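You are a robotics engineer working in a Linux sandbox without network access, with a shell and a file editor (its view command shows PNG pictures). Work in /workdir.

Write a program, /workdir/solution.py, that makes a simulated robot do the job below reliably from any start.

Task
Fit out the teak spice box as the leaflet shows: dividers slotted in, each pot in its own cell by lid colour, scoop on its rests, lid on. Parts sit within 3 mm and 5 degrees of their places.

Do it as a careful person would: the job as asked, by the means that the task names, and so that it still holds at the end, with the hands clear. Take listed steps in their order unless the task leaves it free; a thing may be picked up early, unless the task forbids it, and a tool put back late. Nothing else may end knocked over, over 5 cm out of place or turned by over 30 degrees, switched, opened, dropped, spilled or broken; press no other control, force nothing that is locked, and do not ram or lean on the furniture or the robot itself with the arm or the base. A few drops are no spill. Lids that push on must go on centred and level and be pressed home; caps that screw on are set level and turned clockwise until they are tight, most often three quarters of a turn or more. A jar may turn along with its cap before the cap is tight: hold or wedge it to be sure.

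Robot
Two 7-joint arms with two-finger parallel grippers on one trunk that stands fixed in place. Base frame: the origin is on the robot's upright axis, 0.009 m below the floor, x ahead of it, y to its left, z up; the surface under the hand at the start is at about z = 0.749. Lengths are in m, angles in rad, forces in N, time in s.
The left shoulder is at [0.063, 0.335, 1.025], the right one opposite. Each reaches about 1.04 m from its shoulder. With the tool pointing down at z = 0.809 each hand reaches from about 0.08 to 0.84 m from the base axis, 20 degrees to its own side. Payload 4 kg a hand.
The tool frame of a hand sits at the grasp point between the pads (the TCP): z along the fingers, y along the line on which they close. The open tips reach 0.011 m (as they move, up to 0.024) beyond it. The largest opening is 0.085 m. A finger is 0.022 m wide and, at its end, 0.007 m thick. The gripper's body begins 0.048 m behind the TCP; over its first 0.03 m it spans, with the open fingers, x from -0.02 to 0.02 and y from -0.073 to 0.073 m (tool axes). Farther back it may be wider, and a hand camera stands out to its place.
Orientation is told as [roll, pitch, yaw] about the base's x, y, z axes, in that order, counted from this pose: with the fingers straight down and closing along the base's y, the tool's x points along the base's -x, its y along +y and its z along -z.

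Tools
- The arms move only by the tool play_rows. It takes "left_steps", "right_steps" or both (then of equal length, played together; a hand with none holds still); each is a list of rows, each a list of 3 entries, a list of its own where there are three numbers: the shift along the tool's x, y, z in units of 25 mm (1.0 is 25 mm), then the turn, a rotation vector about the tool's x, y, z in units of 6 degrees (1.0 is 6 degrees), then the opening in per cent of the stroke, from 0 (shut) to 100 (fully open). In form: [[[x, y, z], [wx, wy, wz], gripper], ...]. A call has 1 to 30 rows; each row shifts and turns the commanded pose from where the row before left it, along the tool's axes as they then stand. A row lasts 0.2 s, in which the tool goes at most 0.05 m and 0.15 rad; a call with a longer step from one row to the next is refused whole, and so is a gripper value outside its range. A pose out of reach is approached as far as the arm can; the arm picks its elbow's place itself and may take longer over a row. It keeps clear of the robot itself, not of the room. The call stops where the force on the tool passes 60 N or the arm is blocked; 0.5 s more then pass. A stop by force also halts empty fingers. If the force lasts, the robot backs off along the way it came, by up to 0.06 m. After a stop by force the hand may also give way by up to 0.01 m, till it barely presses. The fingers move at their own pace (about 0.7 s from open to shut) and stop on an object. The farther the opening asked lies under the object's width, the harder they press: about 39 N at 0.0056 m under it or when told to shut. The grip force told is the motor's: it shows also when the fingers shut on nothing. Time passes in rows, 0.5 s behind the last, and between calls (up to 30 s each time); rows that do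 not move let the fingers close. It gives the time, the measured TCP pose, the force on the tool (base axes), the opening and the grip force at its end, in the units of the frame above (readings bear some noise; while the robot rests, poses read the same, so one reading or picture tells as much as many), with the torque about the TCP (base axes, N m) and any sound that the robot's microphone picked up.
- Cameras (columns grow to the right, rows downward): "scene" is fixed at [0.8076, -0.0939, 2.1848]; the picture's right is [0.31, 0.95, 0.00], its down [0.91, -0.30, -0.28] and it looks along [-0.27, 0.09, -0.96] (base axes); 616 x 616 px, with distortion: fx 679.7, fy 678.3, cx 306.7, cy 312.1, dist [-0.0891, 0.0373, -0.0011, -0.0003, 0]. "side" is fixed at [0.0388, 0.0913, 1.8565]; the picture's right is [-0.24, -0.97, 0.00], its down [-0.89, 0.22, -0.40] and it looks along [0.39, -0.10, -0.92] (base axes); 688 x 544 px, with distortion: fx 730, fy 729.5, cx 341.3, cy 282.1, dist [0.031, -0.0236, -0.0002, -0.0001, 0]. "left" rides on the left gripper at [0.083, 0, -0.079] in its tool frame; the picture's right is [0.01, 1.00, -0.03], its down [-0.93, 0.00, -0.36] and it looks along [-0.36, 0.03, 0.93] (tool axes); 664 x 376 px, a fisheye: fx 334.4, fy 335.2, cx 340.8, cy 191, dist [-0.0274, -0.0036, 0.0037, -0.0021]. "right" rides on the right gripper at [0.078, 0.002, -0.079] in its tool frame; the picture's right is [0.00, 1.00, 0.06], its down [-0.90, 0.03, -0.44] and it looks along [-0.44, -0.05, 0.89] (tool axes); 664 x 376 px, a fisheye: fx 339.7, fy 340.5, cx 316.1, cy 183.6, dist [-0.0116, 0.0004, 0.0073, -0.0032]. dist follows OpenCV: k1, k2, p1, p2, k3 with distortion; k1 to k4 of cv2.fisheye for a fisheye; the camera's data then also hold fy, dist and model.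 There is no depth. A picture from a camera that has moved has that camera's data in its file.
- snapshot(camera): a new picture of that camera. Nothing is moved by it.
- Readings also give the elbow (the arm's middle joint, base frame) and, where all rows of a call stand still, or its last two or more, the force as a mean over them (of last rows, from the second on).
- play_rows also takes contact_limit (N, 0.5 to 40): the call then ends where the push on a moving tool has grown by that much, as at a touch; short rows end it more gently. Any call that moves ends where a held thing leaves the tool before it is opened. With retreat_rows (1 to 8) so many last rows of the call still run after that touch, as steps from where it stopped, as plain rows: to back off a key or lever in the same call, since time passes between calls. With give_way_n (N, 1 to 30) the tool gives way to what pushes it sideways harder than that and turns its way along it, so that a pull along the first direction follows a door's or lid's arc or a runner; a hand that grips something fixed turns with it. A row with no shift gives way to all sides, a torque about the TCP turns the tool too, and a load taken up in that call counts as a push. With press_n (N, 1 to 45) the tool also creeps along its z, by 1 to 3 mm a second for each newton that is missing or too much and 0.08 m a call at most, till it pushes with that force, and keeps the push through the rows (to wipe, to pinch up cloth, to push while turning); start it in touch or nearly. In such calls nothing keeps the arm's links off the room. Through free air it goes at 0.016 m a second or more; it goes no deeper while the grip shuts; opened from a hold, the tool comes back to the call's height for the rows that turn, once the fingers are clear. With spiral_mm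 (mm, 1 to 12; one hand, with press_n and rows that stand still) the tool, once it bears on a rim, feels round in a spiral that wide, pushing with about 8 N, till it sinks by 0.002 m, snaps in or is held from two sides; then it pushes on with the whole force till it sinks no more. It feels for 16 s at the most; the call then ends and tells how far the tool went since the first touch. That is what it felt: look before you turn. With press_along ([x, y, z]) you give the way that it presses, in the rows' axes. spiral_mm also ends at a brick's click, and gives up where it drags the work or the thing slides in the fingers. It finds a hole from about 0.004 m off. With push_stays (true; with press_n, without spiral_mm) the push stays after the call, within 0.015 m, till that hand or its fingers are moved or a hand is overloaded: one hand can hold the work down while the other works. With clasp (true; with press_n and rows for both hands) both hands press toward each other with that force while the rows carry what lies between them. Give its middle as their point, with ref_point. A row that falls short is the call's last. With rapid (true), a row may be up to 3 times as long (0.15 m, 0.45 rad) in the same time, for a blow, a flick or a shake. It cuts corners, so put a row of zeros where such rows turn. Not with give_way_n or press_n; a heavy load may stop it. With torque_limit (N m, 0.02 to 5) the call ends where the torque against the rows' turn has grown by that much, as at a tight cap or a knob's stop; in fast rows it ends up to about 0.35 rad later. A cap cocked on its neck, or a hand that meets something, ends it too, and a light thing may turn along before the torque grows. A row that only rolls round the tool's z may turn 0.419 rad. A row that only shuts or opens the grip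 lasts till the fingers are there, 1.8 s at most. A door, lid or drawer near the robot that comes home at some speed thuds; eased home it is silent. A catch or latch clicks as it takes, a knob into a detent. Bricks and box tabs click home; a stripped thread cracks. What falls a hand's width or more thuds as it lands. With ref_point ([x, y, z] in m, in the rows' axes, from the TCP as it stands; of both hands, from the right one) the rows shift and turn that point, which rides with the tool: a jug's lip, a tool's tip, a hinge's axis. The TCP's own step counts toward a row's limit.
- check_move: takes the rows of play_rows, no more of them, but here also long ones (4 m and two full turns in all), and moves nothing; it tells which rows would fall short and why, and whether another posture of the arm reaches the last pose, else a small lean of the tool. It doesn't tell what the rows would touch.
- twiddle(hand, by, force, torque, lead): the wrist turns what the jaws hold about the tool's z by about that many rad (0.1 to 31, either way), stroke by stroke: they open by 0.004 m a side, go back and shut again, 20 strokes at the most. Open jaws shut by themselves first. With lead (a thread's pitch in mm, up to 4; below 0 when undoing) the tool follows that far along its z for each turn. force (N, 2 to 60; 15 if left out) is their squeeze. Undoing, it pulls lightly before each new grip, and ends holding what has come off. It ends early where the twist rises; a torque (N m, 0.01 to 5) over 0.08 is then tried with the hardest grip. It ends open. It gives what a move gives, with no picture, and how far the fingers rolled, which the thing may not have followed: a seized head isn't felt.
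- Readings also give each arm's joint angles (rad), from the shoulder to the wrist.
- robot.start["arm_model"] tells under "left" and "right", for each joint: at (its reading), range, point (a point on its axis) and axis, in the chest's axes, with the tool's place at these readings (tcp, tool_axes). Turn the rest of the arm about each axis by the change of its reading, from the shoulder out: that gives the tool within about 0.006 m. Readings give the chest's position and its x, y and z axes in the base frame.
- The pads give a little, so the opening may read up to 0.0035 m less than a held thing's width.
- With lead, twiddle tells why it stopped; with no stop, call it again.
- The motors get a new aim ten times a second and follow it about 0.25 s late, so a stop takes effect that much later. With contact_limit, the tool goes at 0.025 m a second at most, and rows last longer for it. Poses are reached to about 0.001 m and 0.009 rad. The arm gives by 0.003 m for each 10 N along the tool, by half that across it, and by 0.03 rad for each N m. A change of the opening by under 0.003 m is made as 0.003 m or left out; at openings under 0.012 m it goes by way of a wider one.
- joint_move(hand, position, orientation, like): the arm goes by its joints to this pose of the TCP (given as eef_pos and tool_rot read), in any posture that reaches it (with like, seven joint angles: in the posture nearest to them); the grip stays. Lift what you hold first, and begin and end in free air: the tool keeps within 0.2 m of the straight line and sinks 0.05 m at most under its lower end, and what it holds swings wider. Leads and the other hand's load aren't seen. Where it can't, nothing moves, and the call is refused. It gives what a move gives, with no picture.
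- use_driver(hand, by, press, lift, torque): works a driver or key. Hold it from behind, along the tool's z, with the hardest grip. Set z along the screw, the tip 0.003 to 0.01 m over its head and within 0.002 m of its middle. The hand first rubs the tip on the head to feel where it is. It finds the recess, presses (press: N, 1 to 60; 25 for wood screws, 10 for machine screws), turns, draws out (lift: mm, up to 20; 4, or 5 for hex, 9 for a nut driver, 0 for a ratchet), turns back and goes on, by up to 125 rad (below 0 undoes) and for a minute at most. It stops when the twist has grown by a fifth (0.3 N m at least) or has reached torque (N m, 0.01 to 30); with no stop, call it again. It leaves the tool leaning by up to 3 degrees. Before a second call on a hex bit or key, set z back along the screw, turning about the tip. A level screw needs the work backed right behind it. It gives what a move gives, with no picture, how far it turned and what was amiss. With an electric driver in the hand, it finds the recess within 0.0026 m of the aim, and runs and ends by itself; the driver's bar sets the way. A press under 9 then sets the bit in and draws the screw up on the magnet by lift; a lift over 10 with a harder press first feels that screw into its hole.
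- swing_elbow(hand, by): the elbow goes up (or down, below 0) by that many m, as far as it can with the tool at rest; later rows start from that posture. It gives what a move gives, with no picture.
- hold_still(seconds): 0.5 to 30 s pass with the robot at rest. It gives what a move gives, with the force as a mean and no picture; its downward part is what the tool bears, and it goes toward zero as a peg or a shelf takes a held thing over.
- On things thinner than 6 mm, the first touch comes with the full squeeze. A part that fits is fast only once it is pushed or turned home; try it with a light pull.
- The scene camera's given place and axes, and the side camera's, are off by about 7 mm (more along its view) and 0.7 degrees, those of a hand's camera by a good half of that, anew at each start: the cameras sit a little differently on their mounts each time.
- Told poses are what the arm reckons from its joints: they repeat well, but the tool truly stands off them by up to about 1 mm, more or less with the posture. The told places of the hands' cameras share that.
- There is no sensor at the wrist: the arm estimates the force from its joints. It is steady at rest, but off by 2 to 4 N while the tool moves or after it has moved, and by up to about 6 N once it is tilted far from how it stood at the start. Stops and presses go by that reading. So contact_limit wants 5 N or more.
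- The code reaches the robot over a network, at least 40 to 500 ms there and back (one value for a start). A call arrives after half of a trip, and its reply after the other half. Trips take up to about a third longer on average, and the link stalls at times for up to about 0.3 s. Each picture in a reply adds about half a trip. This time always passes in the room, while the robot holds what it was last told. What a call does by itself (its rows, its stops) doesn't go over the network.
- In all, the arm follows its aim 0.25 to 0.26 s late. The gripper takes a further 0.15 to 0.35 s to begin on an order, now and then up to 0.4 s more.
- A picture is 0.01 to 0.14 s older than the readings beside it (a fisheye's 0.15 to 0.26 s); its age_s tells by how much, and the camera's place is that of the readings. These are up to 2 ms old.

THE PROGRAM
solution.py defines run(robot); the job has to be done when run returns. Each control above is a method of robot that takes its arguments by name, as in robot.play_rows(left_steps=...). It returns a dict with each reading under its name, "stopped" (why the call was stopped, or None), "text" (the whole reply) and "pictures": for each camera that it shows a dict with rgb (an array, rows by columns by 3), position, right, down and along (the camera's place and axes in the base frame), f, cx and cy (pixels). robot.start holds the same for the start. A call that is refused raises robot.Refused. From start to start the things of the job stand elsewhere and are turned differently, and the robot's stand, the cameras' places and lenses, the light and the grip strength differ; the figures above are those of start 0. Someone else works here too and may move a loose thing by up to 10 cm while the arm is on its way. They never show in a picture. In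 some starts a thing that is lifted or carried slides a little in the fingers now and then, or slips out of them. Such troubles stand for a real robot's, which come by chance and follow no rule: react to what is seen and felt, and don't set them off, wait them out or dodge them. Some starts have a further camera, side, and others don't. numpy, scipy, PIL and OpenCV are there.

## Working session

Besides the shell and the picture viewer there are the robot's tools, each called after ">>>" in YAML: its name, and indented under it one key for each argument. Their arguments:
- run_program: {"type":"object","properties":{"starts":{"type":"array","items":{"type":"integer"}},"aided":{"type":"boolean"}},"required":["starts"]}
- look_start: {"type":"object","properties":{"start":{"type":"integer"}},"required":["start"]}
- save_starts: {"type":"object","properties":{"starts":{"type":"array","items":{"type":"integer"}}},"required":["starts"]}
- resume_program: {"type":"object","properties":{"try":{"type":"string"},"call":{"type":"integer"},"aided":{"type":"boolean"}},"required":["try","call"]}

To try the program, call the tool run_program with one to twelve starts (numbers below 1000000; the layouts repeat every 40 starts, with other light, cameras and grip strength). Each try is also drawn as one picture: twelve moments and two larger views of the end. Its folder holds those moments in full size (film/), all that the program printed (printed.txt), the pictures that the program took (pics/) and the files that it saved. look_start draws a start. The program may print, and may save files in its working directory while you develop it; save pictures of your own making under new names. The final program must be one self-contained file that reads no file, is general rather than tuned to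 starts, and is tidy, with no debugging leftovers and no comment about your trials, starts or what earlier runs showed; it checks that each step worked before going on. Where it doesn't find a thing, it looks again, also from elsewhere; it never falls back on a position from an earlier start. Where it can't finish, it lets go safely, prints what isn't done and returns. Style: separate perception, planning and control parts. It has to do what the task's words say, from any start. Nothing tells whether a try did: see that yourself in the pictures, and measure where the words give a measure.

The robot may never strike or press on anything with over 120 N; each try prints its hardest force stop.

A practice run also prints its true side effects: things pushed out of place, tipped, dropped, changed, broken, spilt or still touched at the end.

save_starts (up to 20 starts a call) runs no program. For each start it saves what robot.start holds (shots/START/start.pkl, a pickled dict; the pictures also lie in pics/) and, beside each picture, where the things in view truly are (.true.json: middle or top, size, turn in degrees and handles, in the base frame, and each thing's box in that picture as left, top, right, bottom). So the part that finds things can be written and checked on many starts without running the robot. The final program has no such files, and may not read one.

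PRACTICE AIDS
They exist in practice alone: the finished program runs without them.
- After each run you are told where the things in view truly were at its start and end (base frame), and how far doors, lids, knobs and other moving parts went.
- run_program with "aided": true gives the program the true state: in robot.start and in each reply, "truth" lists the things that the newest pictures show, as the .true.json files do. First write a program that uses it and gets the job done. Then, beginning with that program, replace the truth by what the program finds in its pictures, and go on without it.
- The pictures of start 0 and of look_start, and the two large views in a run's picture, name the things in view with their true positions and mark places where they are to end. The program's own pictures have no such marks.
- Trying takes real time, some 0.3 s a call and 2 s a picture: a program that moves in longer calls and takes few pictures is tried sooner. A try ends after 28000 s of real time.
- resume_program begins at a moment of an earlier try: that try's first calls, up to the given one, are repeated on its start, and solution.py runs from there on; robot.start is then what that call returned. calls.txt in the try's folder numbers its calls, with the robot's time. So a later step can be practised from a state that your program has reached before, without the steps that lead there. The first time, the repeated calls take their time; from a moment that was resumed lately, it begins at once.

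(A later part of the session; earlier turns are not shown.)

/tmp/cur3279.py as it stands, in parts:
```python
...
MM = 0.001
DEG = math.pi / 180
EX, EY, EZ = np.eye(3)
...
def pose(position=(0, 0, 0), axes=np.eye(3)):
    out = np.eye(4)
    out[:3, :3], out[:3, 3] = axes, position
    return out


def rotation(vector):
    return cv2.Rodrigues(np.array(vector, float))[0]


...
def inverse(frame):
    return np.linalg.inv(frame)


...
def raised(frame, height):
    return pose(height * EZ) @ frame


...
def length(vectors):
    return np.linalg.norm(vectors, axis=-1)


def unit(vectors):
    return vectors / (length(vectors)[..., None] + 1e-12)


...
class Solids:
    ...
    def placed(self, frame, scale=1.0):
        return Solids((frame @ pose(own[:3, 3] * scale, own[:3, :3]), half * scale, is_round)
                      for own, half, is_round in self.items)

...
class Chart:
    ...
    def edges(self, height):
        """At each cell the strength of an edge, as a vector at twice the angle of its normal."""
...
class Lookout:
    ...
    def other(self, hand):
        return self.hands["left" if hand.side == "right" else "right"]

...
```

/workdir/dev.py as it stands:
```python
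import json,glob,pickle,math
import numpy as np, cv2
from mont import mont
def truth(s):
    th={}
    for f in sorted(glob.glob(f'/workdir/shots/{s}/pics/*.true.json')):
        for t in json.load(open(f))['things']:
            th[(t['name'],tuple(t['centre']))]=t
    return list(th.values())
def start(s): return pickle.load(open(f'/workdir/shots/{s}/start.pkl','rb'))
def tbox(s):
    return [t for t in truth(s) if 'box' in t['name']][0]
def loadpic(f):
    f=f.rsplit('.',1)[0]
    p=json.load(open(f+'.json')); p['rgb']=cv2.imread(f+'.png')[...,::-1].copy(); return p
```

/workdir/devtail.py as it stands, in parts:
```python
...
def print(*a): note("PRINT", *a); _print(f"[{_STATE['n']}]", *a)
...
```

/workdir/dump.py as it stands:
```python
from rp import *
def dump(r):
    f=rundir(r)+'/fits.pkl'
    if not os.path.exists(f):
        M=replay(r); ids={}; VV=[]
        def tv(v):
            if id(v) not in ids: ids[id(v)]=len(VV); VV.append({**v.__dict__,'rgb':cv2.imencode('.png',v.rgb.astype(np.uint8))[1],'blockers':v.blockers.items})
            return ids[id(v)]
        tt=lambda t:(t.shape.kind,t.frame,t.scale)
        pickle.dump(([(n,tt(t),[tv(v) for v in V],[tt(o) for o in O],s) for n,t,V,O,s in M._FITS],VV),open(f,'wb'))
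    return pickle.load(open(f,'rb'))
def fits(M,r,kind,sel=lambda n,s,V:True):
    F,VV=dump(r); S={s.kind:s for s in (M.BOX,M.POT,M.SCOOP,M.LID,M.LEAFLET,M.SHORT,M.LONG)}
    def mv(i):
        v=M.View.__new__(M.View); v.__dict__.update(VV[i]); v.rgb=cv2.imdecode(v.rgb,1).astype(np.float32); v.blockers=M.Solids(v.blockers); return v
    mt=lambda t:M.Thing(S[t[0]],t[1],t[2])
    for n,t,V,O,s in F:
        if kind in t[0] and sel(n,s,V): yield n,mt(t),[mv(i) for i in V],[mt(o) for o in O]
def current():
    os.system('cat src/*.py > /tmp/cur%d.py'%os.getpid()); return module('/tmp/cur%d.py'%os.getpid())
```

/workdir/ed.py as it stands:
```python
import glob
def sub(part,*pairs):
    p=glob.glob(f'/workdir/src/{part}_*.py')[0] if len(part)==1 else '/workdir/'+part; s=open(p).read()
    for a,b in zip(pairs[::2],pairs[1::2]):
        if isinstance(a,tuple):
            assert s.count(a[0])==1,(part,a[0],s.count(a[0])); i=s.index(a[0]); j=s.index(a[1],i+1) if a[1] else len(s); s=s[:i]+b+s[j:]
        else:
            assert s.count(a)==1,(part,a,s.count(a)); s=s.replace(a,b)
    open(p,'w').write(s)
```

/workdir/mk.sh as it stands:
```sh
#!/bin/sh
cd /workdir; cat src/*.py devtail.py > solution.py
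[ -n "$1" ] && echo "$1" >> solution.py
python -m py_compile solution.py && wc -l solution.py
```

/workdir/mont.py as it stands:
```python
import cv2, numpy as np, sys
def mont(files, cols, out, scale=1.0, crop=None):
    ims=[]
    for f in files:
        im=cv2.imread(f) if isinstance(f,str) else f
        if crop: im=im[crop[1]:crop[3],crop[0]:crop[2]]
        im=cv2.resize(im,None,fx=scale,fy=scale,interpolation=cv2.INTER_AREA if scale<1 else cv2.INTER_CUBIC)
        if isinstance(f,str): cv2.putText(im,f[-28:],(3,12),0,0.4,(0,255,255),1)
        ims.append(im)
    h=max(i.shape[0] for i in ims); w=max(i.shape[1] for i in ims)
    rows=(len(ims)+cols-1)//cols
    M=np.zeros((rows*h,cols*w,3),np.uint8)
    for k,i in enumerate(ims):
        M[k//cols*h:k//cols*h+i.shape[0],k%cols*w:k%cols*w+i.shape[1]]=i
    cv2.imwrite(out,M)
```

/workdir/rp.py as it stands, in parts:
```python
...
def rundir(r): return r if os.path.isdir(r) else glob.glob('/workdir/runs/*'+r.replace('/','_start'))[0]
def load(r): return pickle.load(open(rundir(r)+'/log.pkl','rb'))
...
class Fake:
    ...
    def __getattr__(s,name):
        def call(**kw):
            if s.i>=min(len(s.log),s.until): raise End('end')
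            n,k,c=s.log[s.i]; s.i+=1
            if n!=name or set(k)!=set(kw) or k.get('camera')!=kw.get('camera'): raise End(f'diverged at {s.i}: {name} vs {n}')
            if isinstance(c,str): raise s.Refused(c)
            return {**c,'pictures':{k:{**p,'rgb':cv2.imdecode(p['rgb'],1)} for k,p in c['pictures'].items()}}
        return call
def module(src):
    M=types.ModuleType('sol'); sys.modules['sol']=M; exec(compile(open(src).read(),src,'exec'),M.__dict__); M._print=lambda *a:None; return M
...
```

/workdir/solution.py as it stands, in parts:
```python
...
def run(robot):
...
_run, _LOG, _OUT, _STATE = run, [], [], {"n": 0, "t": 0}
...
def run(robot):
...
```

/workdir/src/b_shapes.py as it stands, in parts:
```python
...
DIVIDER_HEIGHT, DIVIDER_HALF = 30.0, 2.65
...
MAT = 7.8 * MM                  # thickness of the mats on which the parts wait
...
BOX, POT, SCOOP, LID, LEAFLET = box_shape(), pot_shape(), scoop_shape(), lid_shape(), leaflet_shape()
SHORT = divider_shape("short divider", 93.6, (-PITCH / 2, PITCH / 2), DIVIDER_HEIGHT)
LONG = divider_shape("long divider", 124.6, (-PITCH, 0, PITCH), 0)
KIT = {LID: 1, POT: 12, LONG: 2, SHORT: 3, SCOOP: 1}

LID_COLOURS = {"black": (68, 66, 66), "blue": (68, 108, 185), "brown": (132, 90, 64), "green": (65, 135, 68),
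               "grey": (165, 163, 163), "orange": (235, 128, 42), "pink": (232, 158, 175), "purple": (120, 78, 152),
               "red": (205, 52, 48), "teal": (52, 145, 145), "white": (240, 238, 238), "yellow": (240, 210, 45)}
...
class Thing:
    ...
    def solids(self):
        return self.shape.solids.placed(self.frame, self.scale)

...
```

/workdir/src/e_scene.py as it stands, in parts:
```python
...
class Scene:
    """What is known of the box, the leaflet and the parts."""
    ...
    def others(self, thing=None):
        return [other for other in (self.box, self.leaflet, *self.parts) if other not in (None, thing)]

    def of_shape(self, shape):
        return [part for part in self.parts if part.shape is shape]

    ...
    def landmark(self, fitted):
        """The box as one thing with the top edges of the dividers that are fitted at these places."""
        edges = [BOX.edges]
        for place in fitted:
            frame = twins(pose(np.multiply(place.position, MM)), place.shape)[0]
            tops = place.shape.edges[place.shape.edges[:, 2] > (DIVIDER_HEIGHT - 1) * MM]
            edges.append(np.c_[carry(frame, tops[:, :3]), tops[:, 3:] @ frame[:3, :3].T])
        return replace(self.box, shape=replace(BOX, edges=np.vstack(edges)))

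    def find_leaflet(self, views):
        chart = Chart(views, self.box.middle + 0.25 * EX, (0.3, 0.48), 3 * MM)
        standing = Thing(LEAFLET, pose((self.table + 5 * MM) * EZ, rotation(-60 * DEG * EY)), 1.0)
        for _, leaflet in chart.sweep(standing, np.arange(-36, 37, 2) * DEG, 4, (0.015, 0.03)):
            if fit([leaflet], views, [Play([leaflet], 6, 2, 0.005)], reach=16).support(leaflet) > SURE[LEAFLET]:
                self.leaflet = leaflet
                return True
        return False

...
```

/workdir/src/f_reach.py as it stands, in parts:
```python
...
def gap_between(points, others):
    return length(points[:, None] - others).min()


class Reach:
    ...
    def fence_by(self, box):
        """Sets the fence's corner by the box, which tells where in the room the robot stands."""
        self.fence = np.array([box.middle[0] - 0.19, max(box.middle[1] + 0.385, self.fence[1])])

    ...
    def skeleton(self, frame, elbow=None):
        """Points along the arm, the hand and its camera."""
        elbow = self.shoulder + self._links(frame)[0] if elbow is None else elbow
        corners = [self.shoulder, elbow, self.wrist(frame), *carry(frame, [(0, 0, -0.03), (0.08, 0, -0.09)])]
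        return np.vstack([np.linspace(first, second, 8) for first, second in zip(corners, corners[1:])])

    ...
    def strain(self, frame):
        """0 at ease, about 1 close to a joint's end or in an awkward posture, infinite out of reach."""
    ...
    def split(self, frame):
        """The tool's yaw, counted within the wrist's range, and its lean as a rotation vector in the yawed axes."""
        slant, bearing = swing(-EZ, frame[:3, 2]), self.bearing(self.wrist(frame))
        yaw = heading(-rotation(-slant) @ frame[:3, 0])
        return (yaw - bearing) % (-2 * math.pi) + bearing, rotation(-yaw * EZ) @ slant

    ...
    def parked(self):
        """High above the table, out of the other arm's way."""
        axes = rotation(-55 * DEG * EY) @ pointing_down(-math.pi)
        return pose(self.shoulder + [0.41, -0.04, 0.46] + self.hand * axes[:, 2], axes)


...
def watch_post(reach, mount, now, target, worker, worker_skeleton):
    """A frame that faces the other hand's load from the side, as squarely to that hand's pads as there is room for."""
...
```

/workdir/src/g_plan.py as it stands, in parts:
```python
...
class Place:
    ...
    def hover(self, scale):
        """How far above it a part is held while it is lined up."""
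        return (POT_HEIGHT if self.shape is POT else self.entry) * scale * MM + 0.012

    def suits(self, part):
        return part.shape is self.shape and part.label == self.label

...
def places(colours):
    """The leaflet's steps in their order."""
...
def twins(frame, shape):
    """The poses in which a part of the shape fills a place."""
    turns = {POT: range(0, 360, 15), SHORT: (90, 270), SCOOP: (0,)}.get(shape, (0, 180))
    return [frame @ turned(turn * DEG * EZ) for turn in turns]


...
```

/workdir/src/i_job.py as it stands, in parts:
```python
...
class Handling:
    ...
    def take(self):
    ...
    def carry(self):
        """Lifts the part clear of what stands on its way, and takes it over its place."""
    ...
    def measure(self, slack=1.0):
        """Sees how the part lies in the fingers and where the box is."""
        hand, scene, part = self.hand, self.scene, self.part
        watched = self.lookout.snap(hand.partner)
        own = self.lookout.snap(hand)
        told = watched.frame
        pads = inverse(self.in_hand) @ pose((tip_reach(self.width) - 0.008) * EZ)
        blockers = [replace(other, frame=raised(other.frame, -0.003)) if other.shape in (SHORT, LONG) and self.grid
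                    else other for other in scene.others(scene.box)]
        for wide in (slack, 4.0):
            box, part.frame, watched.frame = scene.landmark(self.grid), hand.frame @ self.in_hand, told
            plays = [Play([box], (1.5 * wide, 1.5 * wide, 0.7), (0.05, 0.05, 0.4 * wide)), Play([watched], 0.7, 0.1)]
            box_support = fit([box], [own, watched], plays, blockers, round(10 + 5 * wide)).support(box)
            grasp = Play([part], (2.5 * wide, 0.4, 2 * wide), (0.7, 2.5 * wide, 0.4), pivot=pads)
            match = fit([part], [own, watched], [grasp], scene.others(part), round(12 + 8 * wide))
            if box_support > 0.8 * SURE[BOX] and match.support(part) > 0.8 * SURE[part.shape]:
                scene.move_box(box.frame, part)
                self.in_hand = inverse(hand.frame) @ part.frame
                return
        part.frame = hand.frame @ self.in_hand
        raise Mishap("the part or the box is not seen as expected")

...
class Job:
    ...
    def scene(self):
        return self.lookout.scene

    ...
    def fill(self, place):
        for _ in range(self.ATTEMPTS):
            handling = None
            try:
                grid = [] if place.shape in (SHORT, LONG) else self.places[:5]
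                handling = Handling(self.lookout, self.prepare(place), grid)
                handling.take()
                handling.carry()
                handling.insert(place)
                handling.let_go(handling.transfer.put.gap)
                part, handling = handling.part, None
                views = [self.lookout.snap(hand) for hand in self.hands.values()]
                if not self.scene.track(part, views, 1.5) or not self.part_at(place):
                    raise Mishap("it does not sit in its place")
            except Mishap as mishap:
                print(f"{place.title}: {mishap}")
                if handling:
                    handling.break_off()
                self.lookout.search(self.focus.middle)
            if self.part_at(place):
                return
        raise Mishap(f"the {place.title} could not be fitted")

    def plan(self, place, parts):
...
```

```bash
cd /workdir && python - <<'E'
from ed import sub
sub('b','KIT = {LID','DIVIDERS = (SHORT, LONG)\nKIT = {LID')
sub('e',('''        edges = [BOX.edges]''','    def find_leaflet'),'''        edges, solids = [BOX.edges], BOX.solids
        for place in fitted:
            frame = twins(pose(np.multiply(place.position, MM)), place.shape)[0]
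            tops = place.shape.edges[place.shape.edges[:, 2] > (DIVIDER_HEIGHT - 1) * MM]
            edges.append(np.c_[carry(frame, tops[:, :3]), tops[:, 3:] @ frame[:3, :3].T])
            solids += place.shape.solids.placed(frame)
        return replace(self.box, shape=replace(BOX, edges=np.vstack(edges), solids=solids))

''')
sub('i',('        blockers = [replace(other','        for wide in'),'''        blockers = [other for other in scene.others(scene.box) if not (self.grid and other.shape in DIVIDERS)]
''','grid = [] if place.shape in (SHORT, LONG)','grid = [] if place.shape in DIVIDERS')
E
cat > tp.py <<'E'
"""plans all transfers on true layouts"""
from dump import *
import time
from dev import truth,start
np.set_printoptions(precision=2,suppress=True,linewidth=200)
M=current(); globals().update({k:v for k,v in M.__dict__.items() if not k.startswith('__')})
def true_scene(n):
    T=truth(n); b=[t for t in T if 'box' in t['name']][0]; s=b['size'][0]/0.28
    sc=Scene(Thing(BOX,pose([*b['centre'][:2],b['foot_top_z'][0]],rotation((b['yaw']+90)*DEG*EZ)),s))
    for t in T:
        sh=POT if 'pot' in t['name'] else SHORT if 'short' in t['name'] else LONG if 'long' in t['name'] else SCOOP if 'scoop' in t['name'] else LID if 'lid' in t['name'] else None
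        if sh: sc.parts.append(Thing(sh,pose([*t['centre'][:2],sc.table+MAT+(.0155*s if sh is SCOOP else 0)],rotation((t['yaw']-90)*DEG*EZ)),s))
    for p,c in zip(sc.of_shape(POT),LID_COLOURS): p.label=c
    return sc
class R: pass
def job_for(n):
    r=R(); r.start=start(n); j=Job(r); j.lookout.scene=true_scene(n)
    for h in j.hands.values(): h.reach.fence_by(j.scene.box)
    j.places=places(list(np.random.default_rng(n).permutation(list(LID_COLOURS)))); return j
if __name__=='__main__':
  for n in map(int,sys.argv[1:]):
    j=job_for(n); out=[]; t0=time.time(); done=[]
    for pl in j.places:
        parts=[p for p in j.scene.parts if pl.suits(p) and p not in done]
        if not parts: continue
        try: t=j.plan(pl,parts)
        except Mishap: out.append(pl.shape.kind[:2]+':NONE'); continue
        h=j.hands[t.side]; t.part.frame=t.put.frame@inverse(t.take.frame)@t.part.frame; done.append(t.part); hv=pl.hover(1); f=raised(t.put.frame,hv); o=h.partner
        w=watch_post(o.reach,o.mount,o.reach.parked(),t.part.middle+hv*EZ,f,h.reach.skeleton(f)); sight=t.part.middle+hv*EZ-carry(w,o.mount[:3,3])
        out.append(f"{pl.shape.kind[:2]}{t.side[0].upper()}{t.cost:.1f}"+(f"[{gap_between(o.reach.skeleton(w),h.reach.skeleton(f))*100:.0f},{o.reach.strain(w):.1f},{length(sight)*100:.0f},{abs(unit(sight)@f[:3,1]):.1f}]" if pl.shape is not POT or len(out)%6==0 else ''))
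    print(n,round(time.time()-t0),' '.join(out))
E
python tp.py 0 1 2 4 26
```

```text
0 11 shR0.6[21,0.0,32,0.7] shR1.2[21,0.0,32,0.7] shR2.0[20,0.0,32,0.7] loL1.4[20,0.0,32,0.7] loL1.7[19,0.0,32,0.7] poL0.1 poL0.1[21,0.0,32,0.8] poL0.0 poL0.0 poL0.0 poL0.0 poL0.0 poL0.0[20,0.1,32,0.7] poL0.0 poL0.0
1 6 shR0.3[22,0.0,39,0.8] shR0.4[21,0.0,39,0.8] shR0.5[20,0.0,39,0.8] loR2.7[21,0.0,39,0.5] loL1.9[19,0.2,32,0.7] poL1.8 poL1.0[22,0.0,39,0.8] poL0.5 poL1.0 poL0.5 poL0.5 poL0.5 poL0.5[21,0.0,39,0.7] poL0.1 poL0.1
2 14 shR0.7[21,0.0,32,0.8] shR1.3[21,0.0,32,0.8] shR2.8[21,0.0,32,0.8] loL1.4[19,0.1,32,0.7] loL2.0[19,0.0,32,0.7] poL0.0 poL0.0[22,0.0,39,0.8] poL0.0 poL0.0 poL0.0 poL0.0 poL0.0 poL0.0[20,0.0,32,0.8] poL0.0 poL0.0
4 5 shR0.4[20,0.0,32,0.8] shR1.4[21,0.0,32,0.8] shR0.5[23,0.0,39,0.8] loL1.9[20,0.0,32,0.7] loL1.1[20,0.0,32,0.7] poL1.0 poL0.5[22,0.0,39,0.8] poL0.4 poL0.1 poL0.5 poL0.1 poL0.0 poL0.1[20,0.0,32,0.7] poL0.1 poL0.0
26 8 shR0.5[20,0.0,32,0.8] shR3.2[20,0.0,32,0.8] shR0.7[22,0.0,39,0.8] loL3.0[21,0.0,32,0.8] loL2.2[21,0.0,32,0.8] poL1.8 poL0.5[20,0.0,32,0.8] poL1.1 poL1.0 poL0.5 poL0.2 poL1.1 poL0.5[21,0.0,32,0.8] poL0.6 poL0.5
```

```bash
cd /workdir && ./mk.sh 'Job.ATTEMPTS=2' && python - <<'E'
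from rp import *
M=module('solution.py'); M._STATE.update(replay=1)
try: M.run(Fake('009/4',12))
except End as e: print(e)
print(M._OUT)
E
```

```text
1701 solution.py
end
[]
```

>>> run_program:
  starts: [0,1,2,26]
  aided: true

```text
start 0: the program ran to its end; ended at 1255 s after 512 calls; force stops 0; side effects: none; picture: runs/010_start0/film.png
truly, at the start (base frame, m): teak spice box middle [0.531, -0.031, 0.769], turned -95.0 degrees; short divider middle [0.251, -0.312, 0.77], turned 85.0 degrees; short divider middle [0.285, -0.315, 0.77], turned 85.0 degrees; short divider middle [0.319, -0.317, 0.77], turned 85.0 degrees; long divider middle [0.321, 0.327, 0.77], turned 82.0 degrees; long divider middle [0.354, 0.322, 0.77], turned 82.0 degrees; turmeric pot middle [0.446, 0.342, 0.785], turned 122.0 degrees; pepper pot middle [0.647, 0.415, 0.785], turned -149.0 degrees; chilli pot middle [0.619, 0.188, 0.785], turned -31.0 degrees; salt pot middle [0.622, 0.31, 0.785], turned 18.0 degrees; cardamom pot middle [0.503, 0.2, 0.785], turned 91.0 degrees; urad dal pot middle [0.603, 0.25, 0.785], turned -117.0 degrees; cloves pot middle [0.556, 0.318, 0.785], turned -110.0 degrees; toor dal pot middle [0.453, 0.28, 0.785], turned 22.0 degrees; cumin pot middle [0.546, 0.416, 0.785], turned 54.0 degrees; hing pot middle [0.471, 0.433, 0.785], turned -11.0 degrees
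truly, at the end (base frame, m): teak spice box middle [0.531, -0.031, 0.769], turned -95.0 degrees; short divider middle [0.545, -0.032, 0.772], turned 175.0 degrees; short divider middle [0.541, -0.088, 0.772], turned -5.0 degrees; short divider middle [0.55, 0.024, 0.772], turned -5.0 degrees; long divider middle [0.517, -0.03, 0.772], turned 85.0 degrees; long divider middle [0.573, -0.035, 0.772], turned 85.0 degrees; turmeric pot middle [0.609, 0.047, 0.787], turned 102.0 degrees; pepper pot middle [0.604, -0.009, 0.787], turned 177.0 degrees; chilli pot middle [0.6, -0.065, 0.787], turned -50.0 degrees; salt pot middle [0.595, -0.121, 0.787], turned -1.0 degrees; cardamom pot middle [0.552, 0.051, 0.787], turned 72.0 degrees; urad dal pot middle [0.548, -0.004, 0.787], turned -137.0 degrees; cloves pot middle [0.544, -0.061, 0.787], turned -130.0 degrees; toor dal pot middle [0.539, -0.117, 0.787], turned -13.0 degrees; cumin pot middle [0.496, 0.056, 0.787], turned 20.0 degrees; hing pot middle [0.492, 0.001, 0.787], turned -45.0 degrees
[460] scoop: it is not between the fingers
[491] scoop: it is not between the fingers
[509] the scoop could not be fitted
[510] not done: scoop, lid
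[512] real 1208 cpu 46 elbow (0.3459, 468)

start 1: the program ran to its end; ended at 1510 s after 669 calls; force stops 0; side effects: none; picture: runs/010_start1/film.png
truly, at the start (base frame, m): teak spice box middle [0.672, -0.076, 0.772], turned -91.0 degrees; short divider middle [0.441, -0.419, 0.773], turned 91.0 degrees; short divider middle [0.478, -0.418, 0.773], turned 91.0 degrees; short divider middle [0.515, -0.417, 0.773], turned 91.0 degrees; long divider middle [0.473, 0.239, 0.773], turned 90.0 degrees; long divider middle [0.51, 0.239, 0.773], turned 90.0 degrees; turmeric pot middle [0.616, 0.295, 0.79], turned 164.0 degrees; pepper pot middle [0.616, 0.376, 0.79], turned -90.0 degrees; chilli pot middle [0.7, 0.373, 0.79], turned -101.0 degrees; salt pot middle [0.716, 0.187, 0.79], turned 141.0 degrees; cardamom pot middle [0.789, 0.271, 0.79], turned 151.0 degrees; urad dal pot middle [0.61, 0.121, 0.79], turned -169.0 degrees; cloves pot middle [0.695, 0.107, 0.79], turned -27.0 degrees; toor dal pot middle [0.772, 0.346, 0.79], turned -33.0 degrees; cumin pot middle [0.624, 0.204, 0.79], turned 107.0 degrees; hing pot middle [0.785, 0.2, 0.79], turned -61.0 degrees
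truly, at the end (base frame, m): teak spice box middle [0.672, -0.076, 0.772], turned -91.0 degrees; short divider middle [0.687, -0.138, 0.775], turned 179.0 degrees; short divider middle [0.689, -0.076, 0.775], turned 179.0 degrees; short divider middle [0.691, -0.015, 0.775], turned 179.0 degrees; long divider middle [0.72, -0.077, 0.775], turned 89.0 degrees; long divider middle [0.658, -0.075, 0.775], turned 89.0 degrees; turmeric pot middle [0.752, 0.014, 0.792], turned 147.0 degrees; pepper pot middle [0.752, -0.049, 0.792], turned -152.0 degrees; chilli pot middle [0.749, -0.108, 0.792], turned -147.0 degrees; salt pot middle [0.749, -0.172, 0.792], turned 126.0 degrees; cardamom pot middle [0.691, 0.016, 0.792], turned 135.0 degrees; urad dal pot middle [0.69, -0.046, 0.792], turned -170.0 degrees; cloves pot middle [0.688, -0.107, 0.792], turned -44.0 degrees; toor dal pot middle [0.688, -0.169, 0.792], turned -65.0 degrees; cumin pot middle [0.63, 0.017, 0.792], turned 92.0 degrees; hing pot middle [0.628, -0.044, 0.792], turned -78.0 degrees
[212] blue pot: it does not sit in its place
[243] red pot: it does not sit in its place
[308] black pot: it does not go in
[390] black pot: it does not sit in its place
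[581] pink pot: it does not sit in its place
[667] the spice box is fitted out
[669] real 1492 cpu 43 elbow (0.32, 40)

start 2: the program ran to its end; ended at 1375 s after 531 calls; force stops 0; side effects: none; picture: runs/010_start2/film.png
truly, at the start (base frame, m): teak spice box middle [0.456, -0.001, 0.768], turned -93.0 degrees; short divider middle [0.238, -0.314, 0.769], turned 88.0 degrees; short divider middle [0.28, -0.3, 0.769], turned 94.0 degrees; short divider middle [0.313, -0.317, 0.769], turned -92.0 degrees; long divider middle [0.272, 0.313, 0.769], turned 87.0 degrees; long divider middle [0.309, 0.311, 0.769], turned 87.0 degrees; turmeric pot middle [0.593, 0.175, 0.786], turned 101.0 degrees; pepper pot middle [0.497, 0.426, 0.786], turned -123.0 degrees; chilli pot middle [0.511, 0.286, 0.786], turned -109.0 degrees; salt pot middle [0.409, 0.255, 0.786], turned 145.0 degrees; cardamom pot middle [0.574, 0.266, 0.786], turned -91.0 degrees; urad dal pot middle [0.499, 0.17, 0.786], turned 110.0 degrees; cloves pot middle [0.499, 0.351, 0.786], turned -127.0 degrees; toor dal pot middle [0.576, 0.354, 0.786], turned -156.0 degrees; cumin pot middle [0.587, 0.422, 0.786], turned -93.0 degrees; hing pot middle [0.427, 0.479, 0.782], turned 32.0 degrees
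truly, at the end (base frame, m): teak spice box middle [0.456, -0.001, 0.768], turned -93.0 degrees; short divider middle [0.472, -0.002, 0.771], turned -3.0 degrees; short divider middle [0.469, -0.064, 0.771], turned -3.0 degrees; short divider middle [0.475, 0.06, 0.771], turned 177.0 degrees; long divider middle [0.44, 0.0, 0.771], turned 87.0 degrees; long divider middle [0.503, -0.004, 0.771], turned 87.0 degrees; turmeric pot middle [0.539, 0.087, 0.788], turned 83.0 degrees; pepper pot middle [0.535, 0.026, 0.788], turned -156.0 degrees; chilli pot middle [0.532, -0.037, 0.788], turned -126.0 degrees; salt pot middle [0.53, -0.098, 0.788], turned 128.0 degrees; cardamom pot middle [0.477, 0.092, 0.788], turned -109.0 degrees; urad dal pot middle [0.475, 0.029, 0.788], turned 108.0 degrees; cloves pot middle [0.471, -0.033, 0.788], turned -161.0 degrees; toor dal pot middle [0.468, -0.095, 0.788], turned 171.0 degrees; cumin pot middle [0.414, 0.095, 0.788], turned -125.0 degrees; hing pot middle [0.411, 0.032, 0.788], turned 14.0 degrees
[529] the spice box is fitted out
[531] real 1348 cpu 56 elbow (0.357, 423)

start 26: the program ran to its end; ended at 951 s after 439 calls; force stops 0; side effects: none; picture: runs/010_start26/film.png
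truly, at the start (base frame, m): teak spice box middle [0.718, -0.062, 0.755], turned -77.0 degrees; short divider middle [0.486, -0.367, 0.756], turned 85.0 degrees; short divider middle [0.508, -0.375, 0.756], turned 84.0 degrees; short divider middle [0.54, -0.378, 0.756], turned 84.0 degrees; long divider middle [0.543, 0.241, 0.756], turned 89.0 degrees; long divider middle [0.575, 0.24, 0.756], turned 89.0 degrees; turmeric pot middle [0.75, 0.331, 0.771], turned -16.0 degrees; pepper pot middle [0.681, 0.21, 0.771], turned -50.0 degrees; chilli pot middle [0.685, 0.27, 0.771], turned -55.0 degrees; salt pot middle [0.668, 0.142, 0.771], turned 26.0 degrees; cardamom pot middle [0.818, 0.198, 0.771], turned -173.0 degrees; urad dal pot middle [0.755, 0.142, 0.771], turned 81.0 degrees; cloves pot middle [0.679, 0.33, 0.771], turned -73.0 degrees; toor dal pot middle [0.826, 0.323, 0.771], turned 83.0 degrees; cumin pot middle [0.742, 0.261, 0.771], turned 140.0 degrees; hing pot middle [0.813, 0.14, 0.771], turned -144.0 degrees
truly, at the end (base frame, m): teak spice box middle [0.718, -0.062, 0.755], turned -77.0 degrees; short divider middle [0.743, -0.111, 0.758], turned 13.0 degrees; short divider middle [0.731, -0.059, 0.758], turned 13.0 degrees; short divider middle [0.718, -0.007, 0.758], turned 13.0 degrees; long divider middle [0.705, -0.065, 0.758], turned -77.0 degrees; long divider middle [0.757, -0.053, 0.758], turned -77.0 degrees; turmeric pot middle [0.766, 0.032, 0.772], turned -32.0 degrees; pepper pot middle [0.777, -0.021, 0.772], turned -67.0 degrees; chilli pot middle [0.79, -0.073, 0.772], turned -86.0 degrees; salt pot middle [0.802, -0.125, 0.772], turned 6.0 degrees; cardamom pot middle [0.713, 0.02, 0.772], turned -175.0 degrees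; urad dal pot middle [0.725, -0.033, 0.772], turned 79.0 degrees; cloves pot middle [0.737, -0.085, 0.772], turned -105.0 degrees; toor dal pot middle [0.75, -0.138, 0.772], turned 49.0 degrees; cumin pot middle [0.742, 0.261, 0.771], turned 140.0 degrees; hing pot middle [0.814, 0.193, 0.766], turned 179.0 degrees
[403] pink pot: it is not between the fingers
[424] pink pot: it is not between the fingers
[436] the pink pot could not be fitted
[437] not done: left short divider, grey pot, pink pot, brown pot, scoop, lid
[439] real 948 cpu 48 elbow (0.32, 40)
```

```bash
cd /workdir && cat > ends.py <<'E'
"""python ends.py RUN...: the two large end views of each run, cropped"""
import sys
from rp import *
ims=[]
for r in sys.argv[1:]:
    im=cv2.imread(rundir(r)+'/film.png'); print(im.shape); ims.append(im)
mont(ims,1,'v/a.png')
E
python ends.py 010/2; for s in 2 0; do sed -n '/===== scoop/,$p' runs/010_start$s/notes.txt | grep -v "track .* True pot\|True .* divider" | cut -c1-160 | head -24; done
```

```text
(1000, 1280, 3)
[459 1172s] ===== scoop
[460 1174s] TEXT right hand out of reach, approached as far as the arm can: row 3 (row 3: the arm would meet the robot's body; short by 0.013 m and 0.07 rad)
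[462 1178s] track  True scoop sup 0.66 0.66/29 moved [ 0.35  0.09  1.05 -0.33  0.02 -0.02]
[462 1178s] take left cost 0.51 = 0.33+0.18 gaps 9.0 6.0 yaw -273 -273 tilt 0 0 hold [-0.    0.   20.48]
[466 1191s]   width 12.4 of 12.7 err [-0.1   0.35  0.39  0.11 -0.36  0.07]
[469 1201s] TEXT right hand out of reach, approached as far as the arm can: row 6 (row 6: joint 1, 7 at its end (1 is at the shoulder); short by 0.005 m and 0.0
[469 1201s]   SHORT right [-111.24   85.37  -76.41   14.24   -1.8    -8.72] [ 0.47 -0.17  1.13] [ 3.06 -0.74  1.07  2.35  1.38  1.78  3.05]
[481 1246s] TEXT right hand out of reach, approached as far as the arm can: row 2 (row 2: joint 6 at its end (1 is at the shoulder); short by 0.008 m and 0.052 
[482 1248s] TEXT right hand out of reach, approached as far as the arm can: row 1 (row 1: joint 6 at its end (1 is at the shoulder); short by 0.014 m and 0.105 
[484 1248s]    fit box sup 0.78 0.70/81 0.80/221 moved [ 0.69  0.22 -0.19  0.04  0.01 -0.04]
[484 1248s]    fit scoop sup 0.61 0.68/18 0.40/13 moved [ 0.04  2.13 -1.42 -0.52 -0.06 -0.04]
[487 1254s] STOP stopped in row 8 (left hand): the force on the tool changed by as much as was asked; the commanded pose now lies on the row's line, as far alon
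[489 1254s]    fit box sup 0.79 0.71/65 0.80/223 moved [-0.03  0.04  0.    0.02  0.03 -0.01]
[489 1254s]    fit scoop sup 0.65 0.71/20 0.43/13 moved [ 0.17  1.85 -0.7  -1.27  0.08  0.06]
[489 1254s]   inserted [ 0.39  3.1   1.41 -1.43  0.17 -0.18] force [0.6, 0.3, 1.6] width 12.4
[495 1263s] track  True scoop sup 0.64 0.48/25 0.72/27 moved [-0.49 -0.13 -1.55 -0.51  0.05  0.25]
[495 1263s]   RESULT scoop [-0.16  2.4  -0.25 -1.94  0.21  0.07]
[495 1263s] ===== lid
[504 1302s] track  True lid sup 0.78 0.78/157 moved [ 0.12 -0.23 -0.05 -0.11 -0.02 -0.06]
[504 1302s] take right cost 0.03 = 0.02+0.01 gaps 9.0 6.0 yaw -154 -153 tilt 0 0 hold [-0.    0.   76.91]
[508 1312s]   width 26.5 of 24.1 err [ 1.03  0.44 -0.16  0.26  0.03  0.28]
[514 1323s]    fit box sup 0.71 0.71/137 0.70/107 moved [-0.63  0.16  0.25 -0.07  0.02  0.09]
[514 1323s]    fit lid sup 0.76 0.77/75 0.73/129 moved [ 0.41  0.13  1.    0.2   0.06 -0.01]
[519 1330s]    fit box sup 0.64 0.66/92 0.62/114 moved [ 0.42 -0.08  0.27 -0.    0.01  0.01]
[451 1038s] ===== scoop
[456 1067s] track  True scoop sup 0.72 0.72/29 moved [-0.09 -0.25 -1.28  0.45 -0.04 -0.41]
[456 1067s] take left cost 0.44 = 0.31+0.13 gaps 9.0 6.0 yaw -278 -275 tilt 1 0 hold [-0.   -0.   20.85]
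[460 1080s] STOP stopped in row 2 (left hand): the held thing left the tool; the commanded pose is now the measured one [('left', [-0.9, -0.8, -0.5])]
[460 1080s]   width 4.0 of 11.5 err [ 0.74 -1.5   5.05 -0.53 -0.35 -0.27]
[460 1080s] PRINT scoop: it is not between the fingers
[465 1092s] TEXT right hand out of reach, approached as far as the arm can: row 9 (row 9: joint 6, 7 at its end (1 is at the shoulder); short by 0.02 m and 0.03
[465 1092s]   SHORT right [-30.48  19.87 -25.06   3.86  -0.96  -3.26] [ 0.42 -0.17  1.06] [-0.04  0.94 -2.07  2.32  1.39  2.04  3.06]
[478 1136s] track  True box sup 0.72 0.00/0 0.72/102 0.62/47 0.72/35 moved [ 1.17 -0.18  0.54  0.01  0.02 -0.03]
[478 1136s] track  True scoop sup 0.68 0.62/29 0.61/29 0.64/29 0.67/29 moved [-1.17  1.02  0.02  0.02 -0.02  0.44]
[486 1174s] track  True scoop sup 0.66 0.66/29 moved [ 0.53 -0.92 -0.24 -0.39  0.04 -0.15]
[486 1174s] take left cost 0.45 = 0.32+0.13 gaps 9.0 6.0 yaw -278 -275 tilt 1 0 hold [-0.    0.   20.85]
[490 1191s]   width 10.0 of 11.5 err [ 0.    0.11  1.06 -0.1   0.03 -0.21]
[491 1192s] STOP stopped in row 5 (left hand): the held thing left the tool; the commanded pose is now the measured one [('left', [-0.7, 0.1, 0.0])]
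[491 1192s] PRINT scoop: it is not between the fingers
[496 1204s] TEXT right hand out of reach, approached as far as the arm can: row 8 (row 8: joint 6, 7 at its end (1 is at the shoulder); short by 0.02 m and 0.03
[496 1204s]   SHORT right [-52.76  35.2  -42.04   6.35  -2.08  -5.77] [ 0.44 -0.18  1.08] [-0.03  0.93 -2.06  2.32  1.39  2.04  3.06]
[509 1248s] track  True box sup 0.65 0.00/0 0.63/104 0.57/47 0.71/33 moved [ 0.33  0.34  0.27  0.    0.02 -0.1 ]
[509 1248s] track  True scoop sup 0.65 0.64/29 0.55/29 0.66/29 0.57/29 moved [-0.05 -0.31 -3.59 -0.04 -0.04  0.16]
[509 1248s]   RESULT scoop None
[509 1248s] PRINT the scoop could not be fitted
[510 1254s] PRINT not done: scoop, lid
[512 1254s] PRINT real 1208 cpu 46 elbow (0.3459, 468)
```

View /workdir/v/a.png

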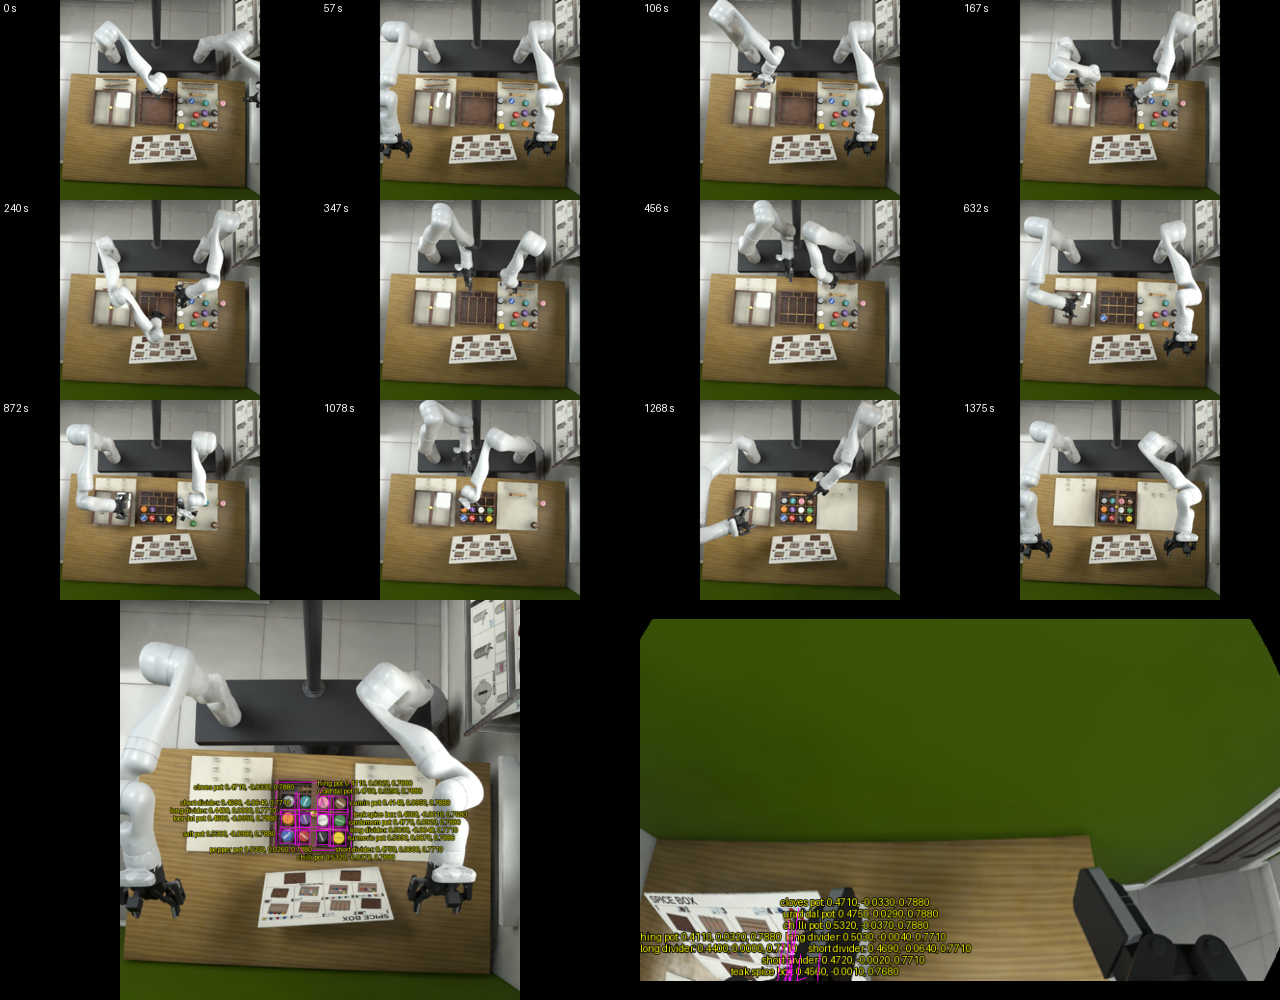

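```bash
cd /workdir && cat > pv.py <<'E'
"""python pv.py RUN:call[:x,y,zoom] ...: logged pictures"""
import sys
from rp import *
ims=[];C={}
for a in sys.argv[1:]:
    r,n,*w=a.split(':'); L=C.get(r) or C.setdefault(r,load(r)[1])
    for cam,p in L[int(n)-1][2]['pictures'].items():
        im=cv2.imdecode(p['rgb'],1)[...,::-1].copy()
        if w:
            x,y,z=map(float,w[0].split(',')); im=cv2.warpAffine(im,np.array([[z,0,332-z*x],[0,z,188-z*y]]),(664,376),flags=cv2.INTER_CUBIC)
        cv2.putText(im,f'{r} {n} {cam}',(3,12),0,.45,(0,255,255)); ims.append(im)
mont(ims,2,'v/a.png')
E
python pv.py 010/0:456:330,175,2.5 010/2:462:330,175,2.5 010/2:484 010/2:489 010/2:495 010/2:514; sed -n '/===== scoop/,$p' runs/010_start1/notes.txt | cut -c1-130 | head -20
```

```text
[618 1406s] ===== scoop
[621 1413s] track  True scoop sup 0.70 0.70/29 moved [ 0.89 -0.02  1.74 -0.1  -0.06 -0.66]
[621 1413s] take left cost 0.42 = 0.19+0.23 gaps 9.0 6.0 yaw -270 -271 tilt 1 0 hold [-0.    0.   20.51]
[625 1426s]   width 12.4 of 12.6 err [ 0.1   0.02  0.07  0.07  0.23 -0.14]
[631 1436s]    fit box sup 0.71 0.69/72 0.71/97 moved [ 0.13  0.68  0.41  0.   -0.06 -0.11]
[631 1436s]    fit scoop sup 0.59 0.67/20 0.39/14 moved [-0.33  2.28  0.53  0.81  0.01 -0.18]
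[636 1442s]    fit box sup 0.72 0.70/61 0.71/89 moved [-0.16 -0.22 -0.14 -0.   -0.05 -0.02]
[636 1442s]    fit scoop sup 0.60 0.69/20 0.39/14 moved [-0.24  0.86 -0.35 -0.36  0.01  0.01]
[636 1442s]   inserted [-0.    0.98  1.37 -0.59  0.07  0.1 ] force [-1.7, 2.2, 4.3] width 12.4
[642 1450s] track  True scoop sup 0.68 0.55/24 0.73/27 moved [ 0.22  0.35 -3.75 -0.45 -0.06 -0.09]
[642 1450s]   RESULT scoop [ 0.19  1.12 -2.41 -1.04  0.01  0.01]
[642 1450s] ===== lid
[645 1464s] track  True lid sup 0.73 0.73/155 moved [-0.46  0.04  0.25  0.08 -0.09 -0.  ]
[645 1464s] take right cost 0.14 = 0.02+0.04 gaps 9.0 6.0 yaw -179 -181 tilt 10 10 hold [-3.15  0.   77.49]
[649 1474s]   width 26.4 of 23.9 err [ 0.3   0.43  0.76 -0.18 -0.08  0.16]
[655 1485s]    fit box sup 0.67 0.65/129 0.67/115 moved [-1.1  -0.88 -0.45  0.06 -0.    0.08]
[655 1485s]    fit lid sup 0.70 0.72/82 0.67/122 moved [ 0.33 -0.49  0.91 -0.14 -0.1  -0.01]
[660 1492s]    fit box sup 0.66 0.64/102 0.65/110 moved [0.22 0.14 0.1  0.   0.01 0.02]
[660 1492s]    fit lid sup 0.65 0.67/55 0.63/108 moved [-0.03  0.42  0.14  0.13  0.19  0.06]
[660 1492s]   inserted [ 0.43 -0.32  0.93  0.    0.05  0.23] force [2.3, 0.0, 0.4] width 26.4
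```

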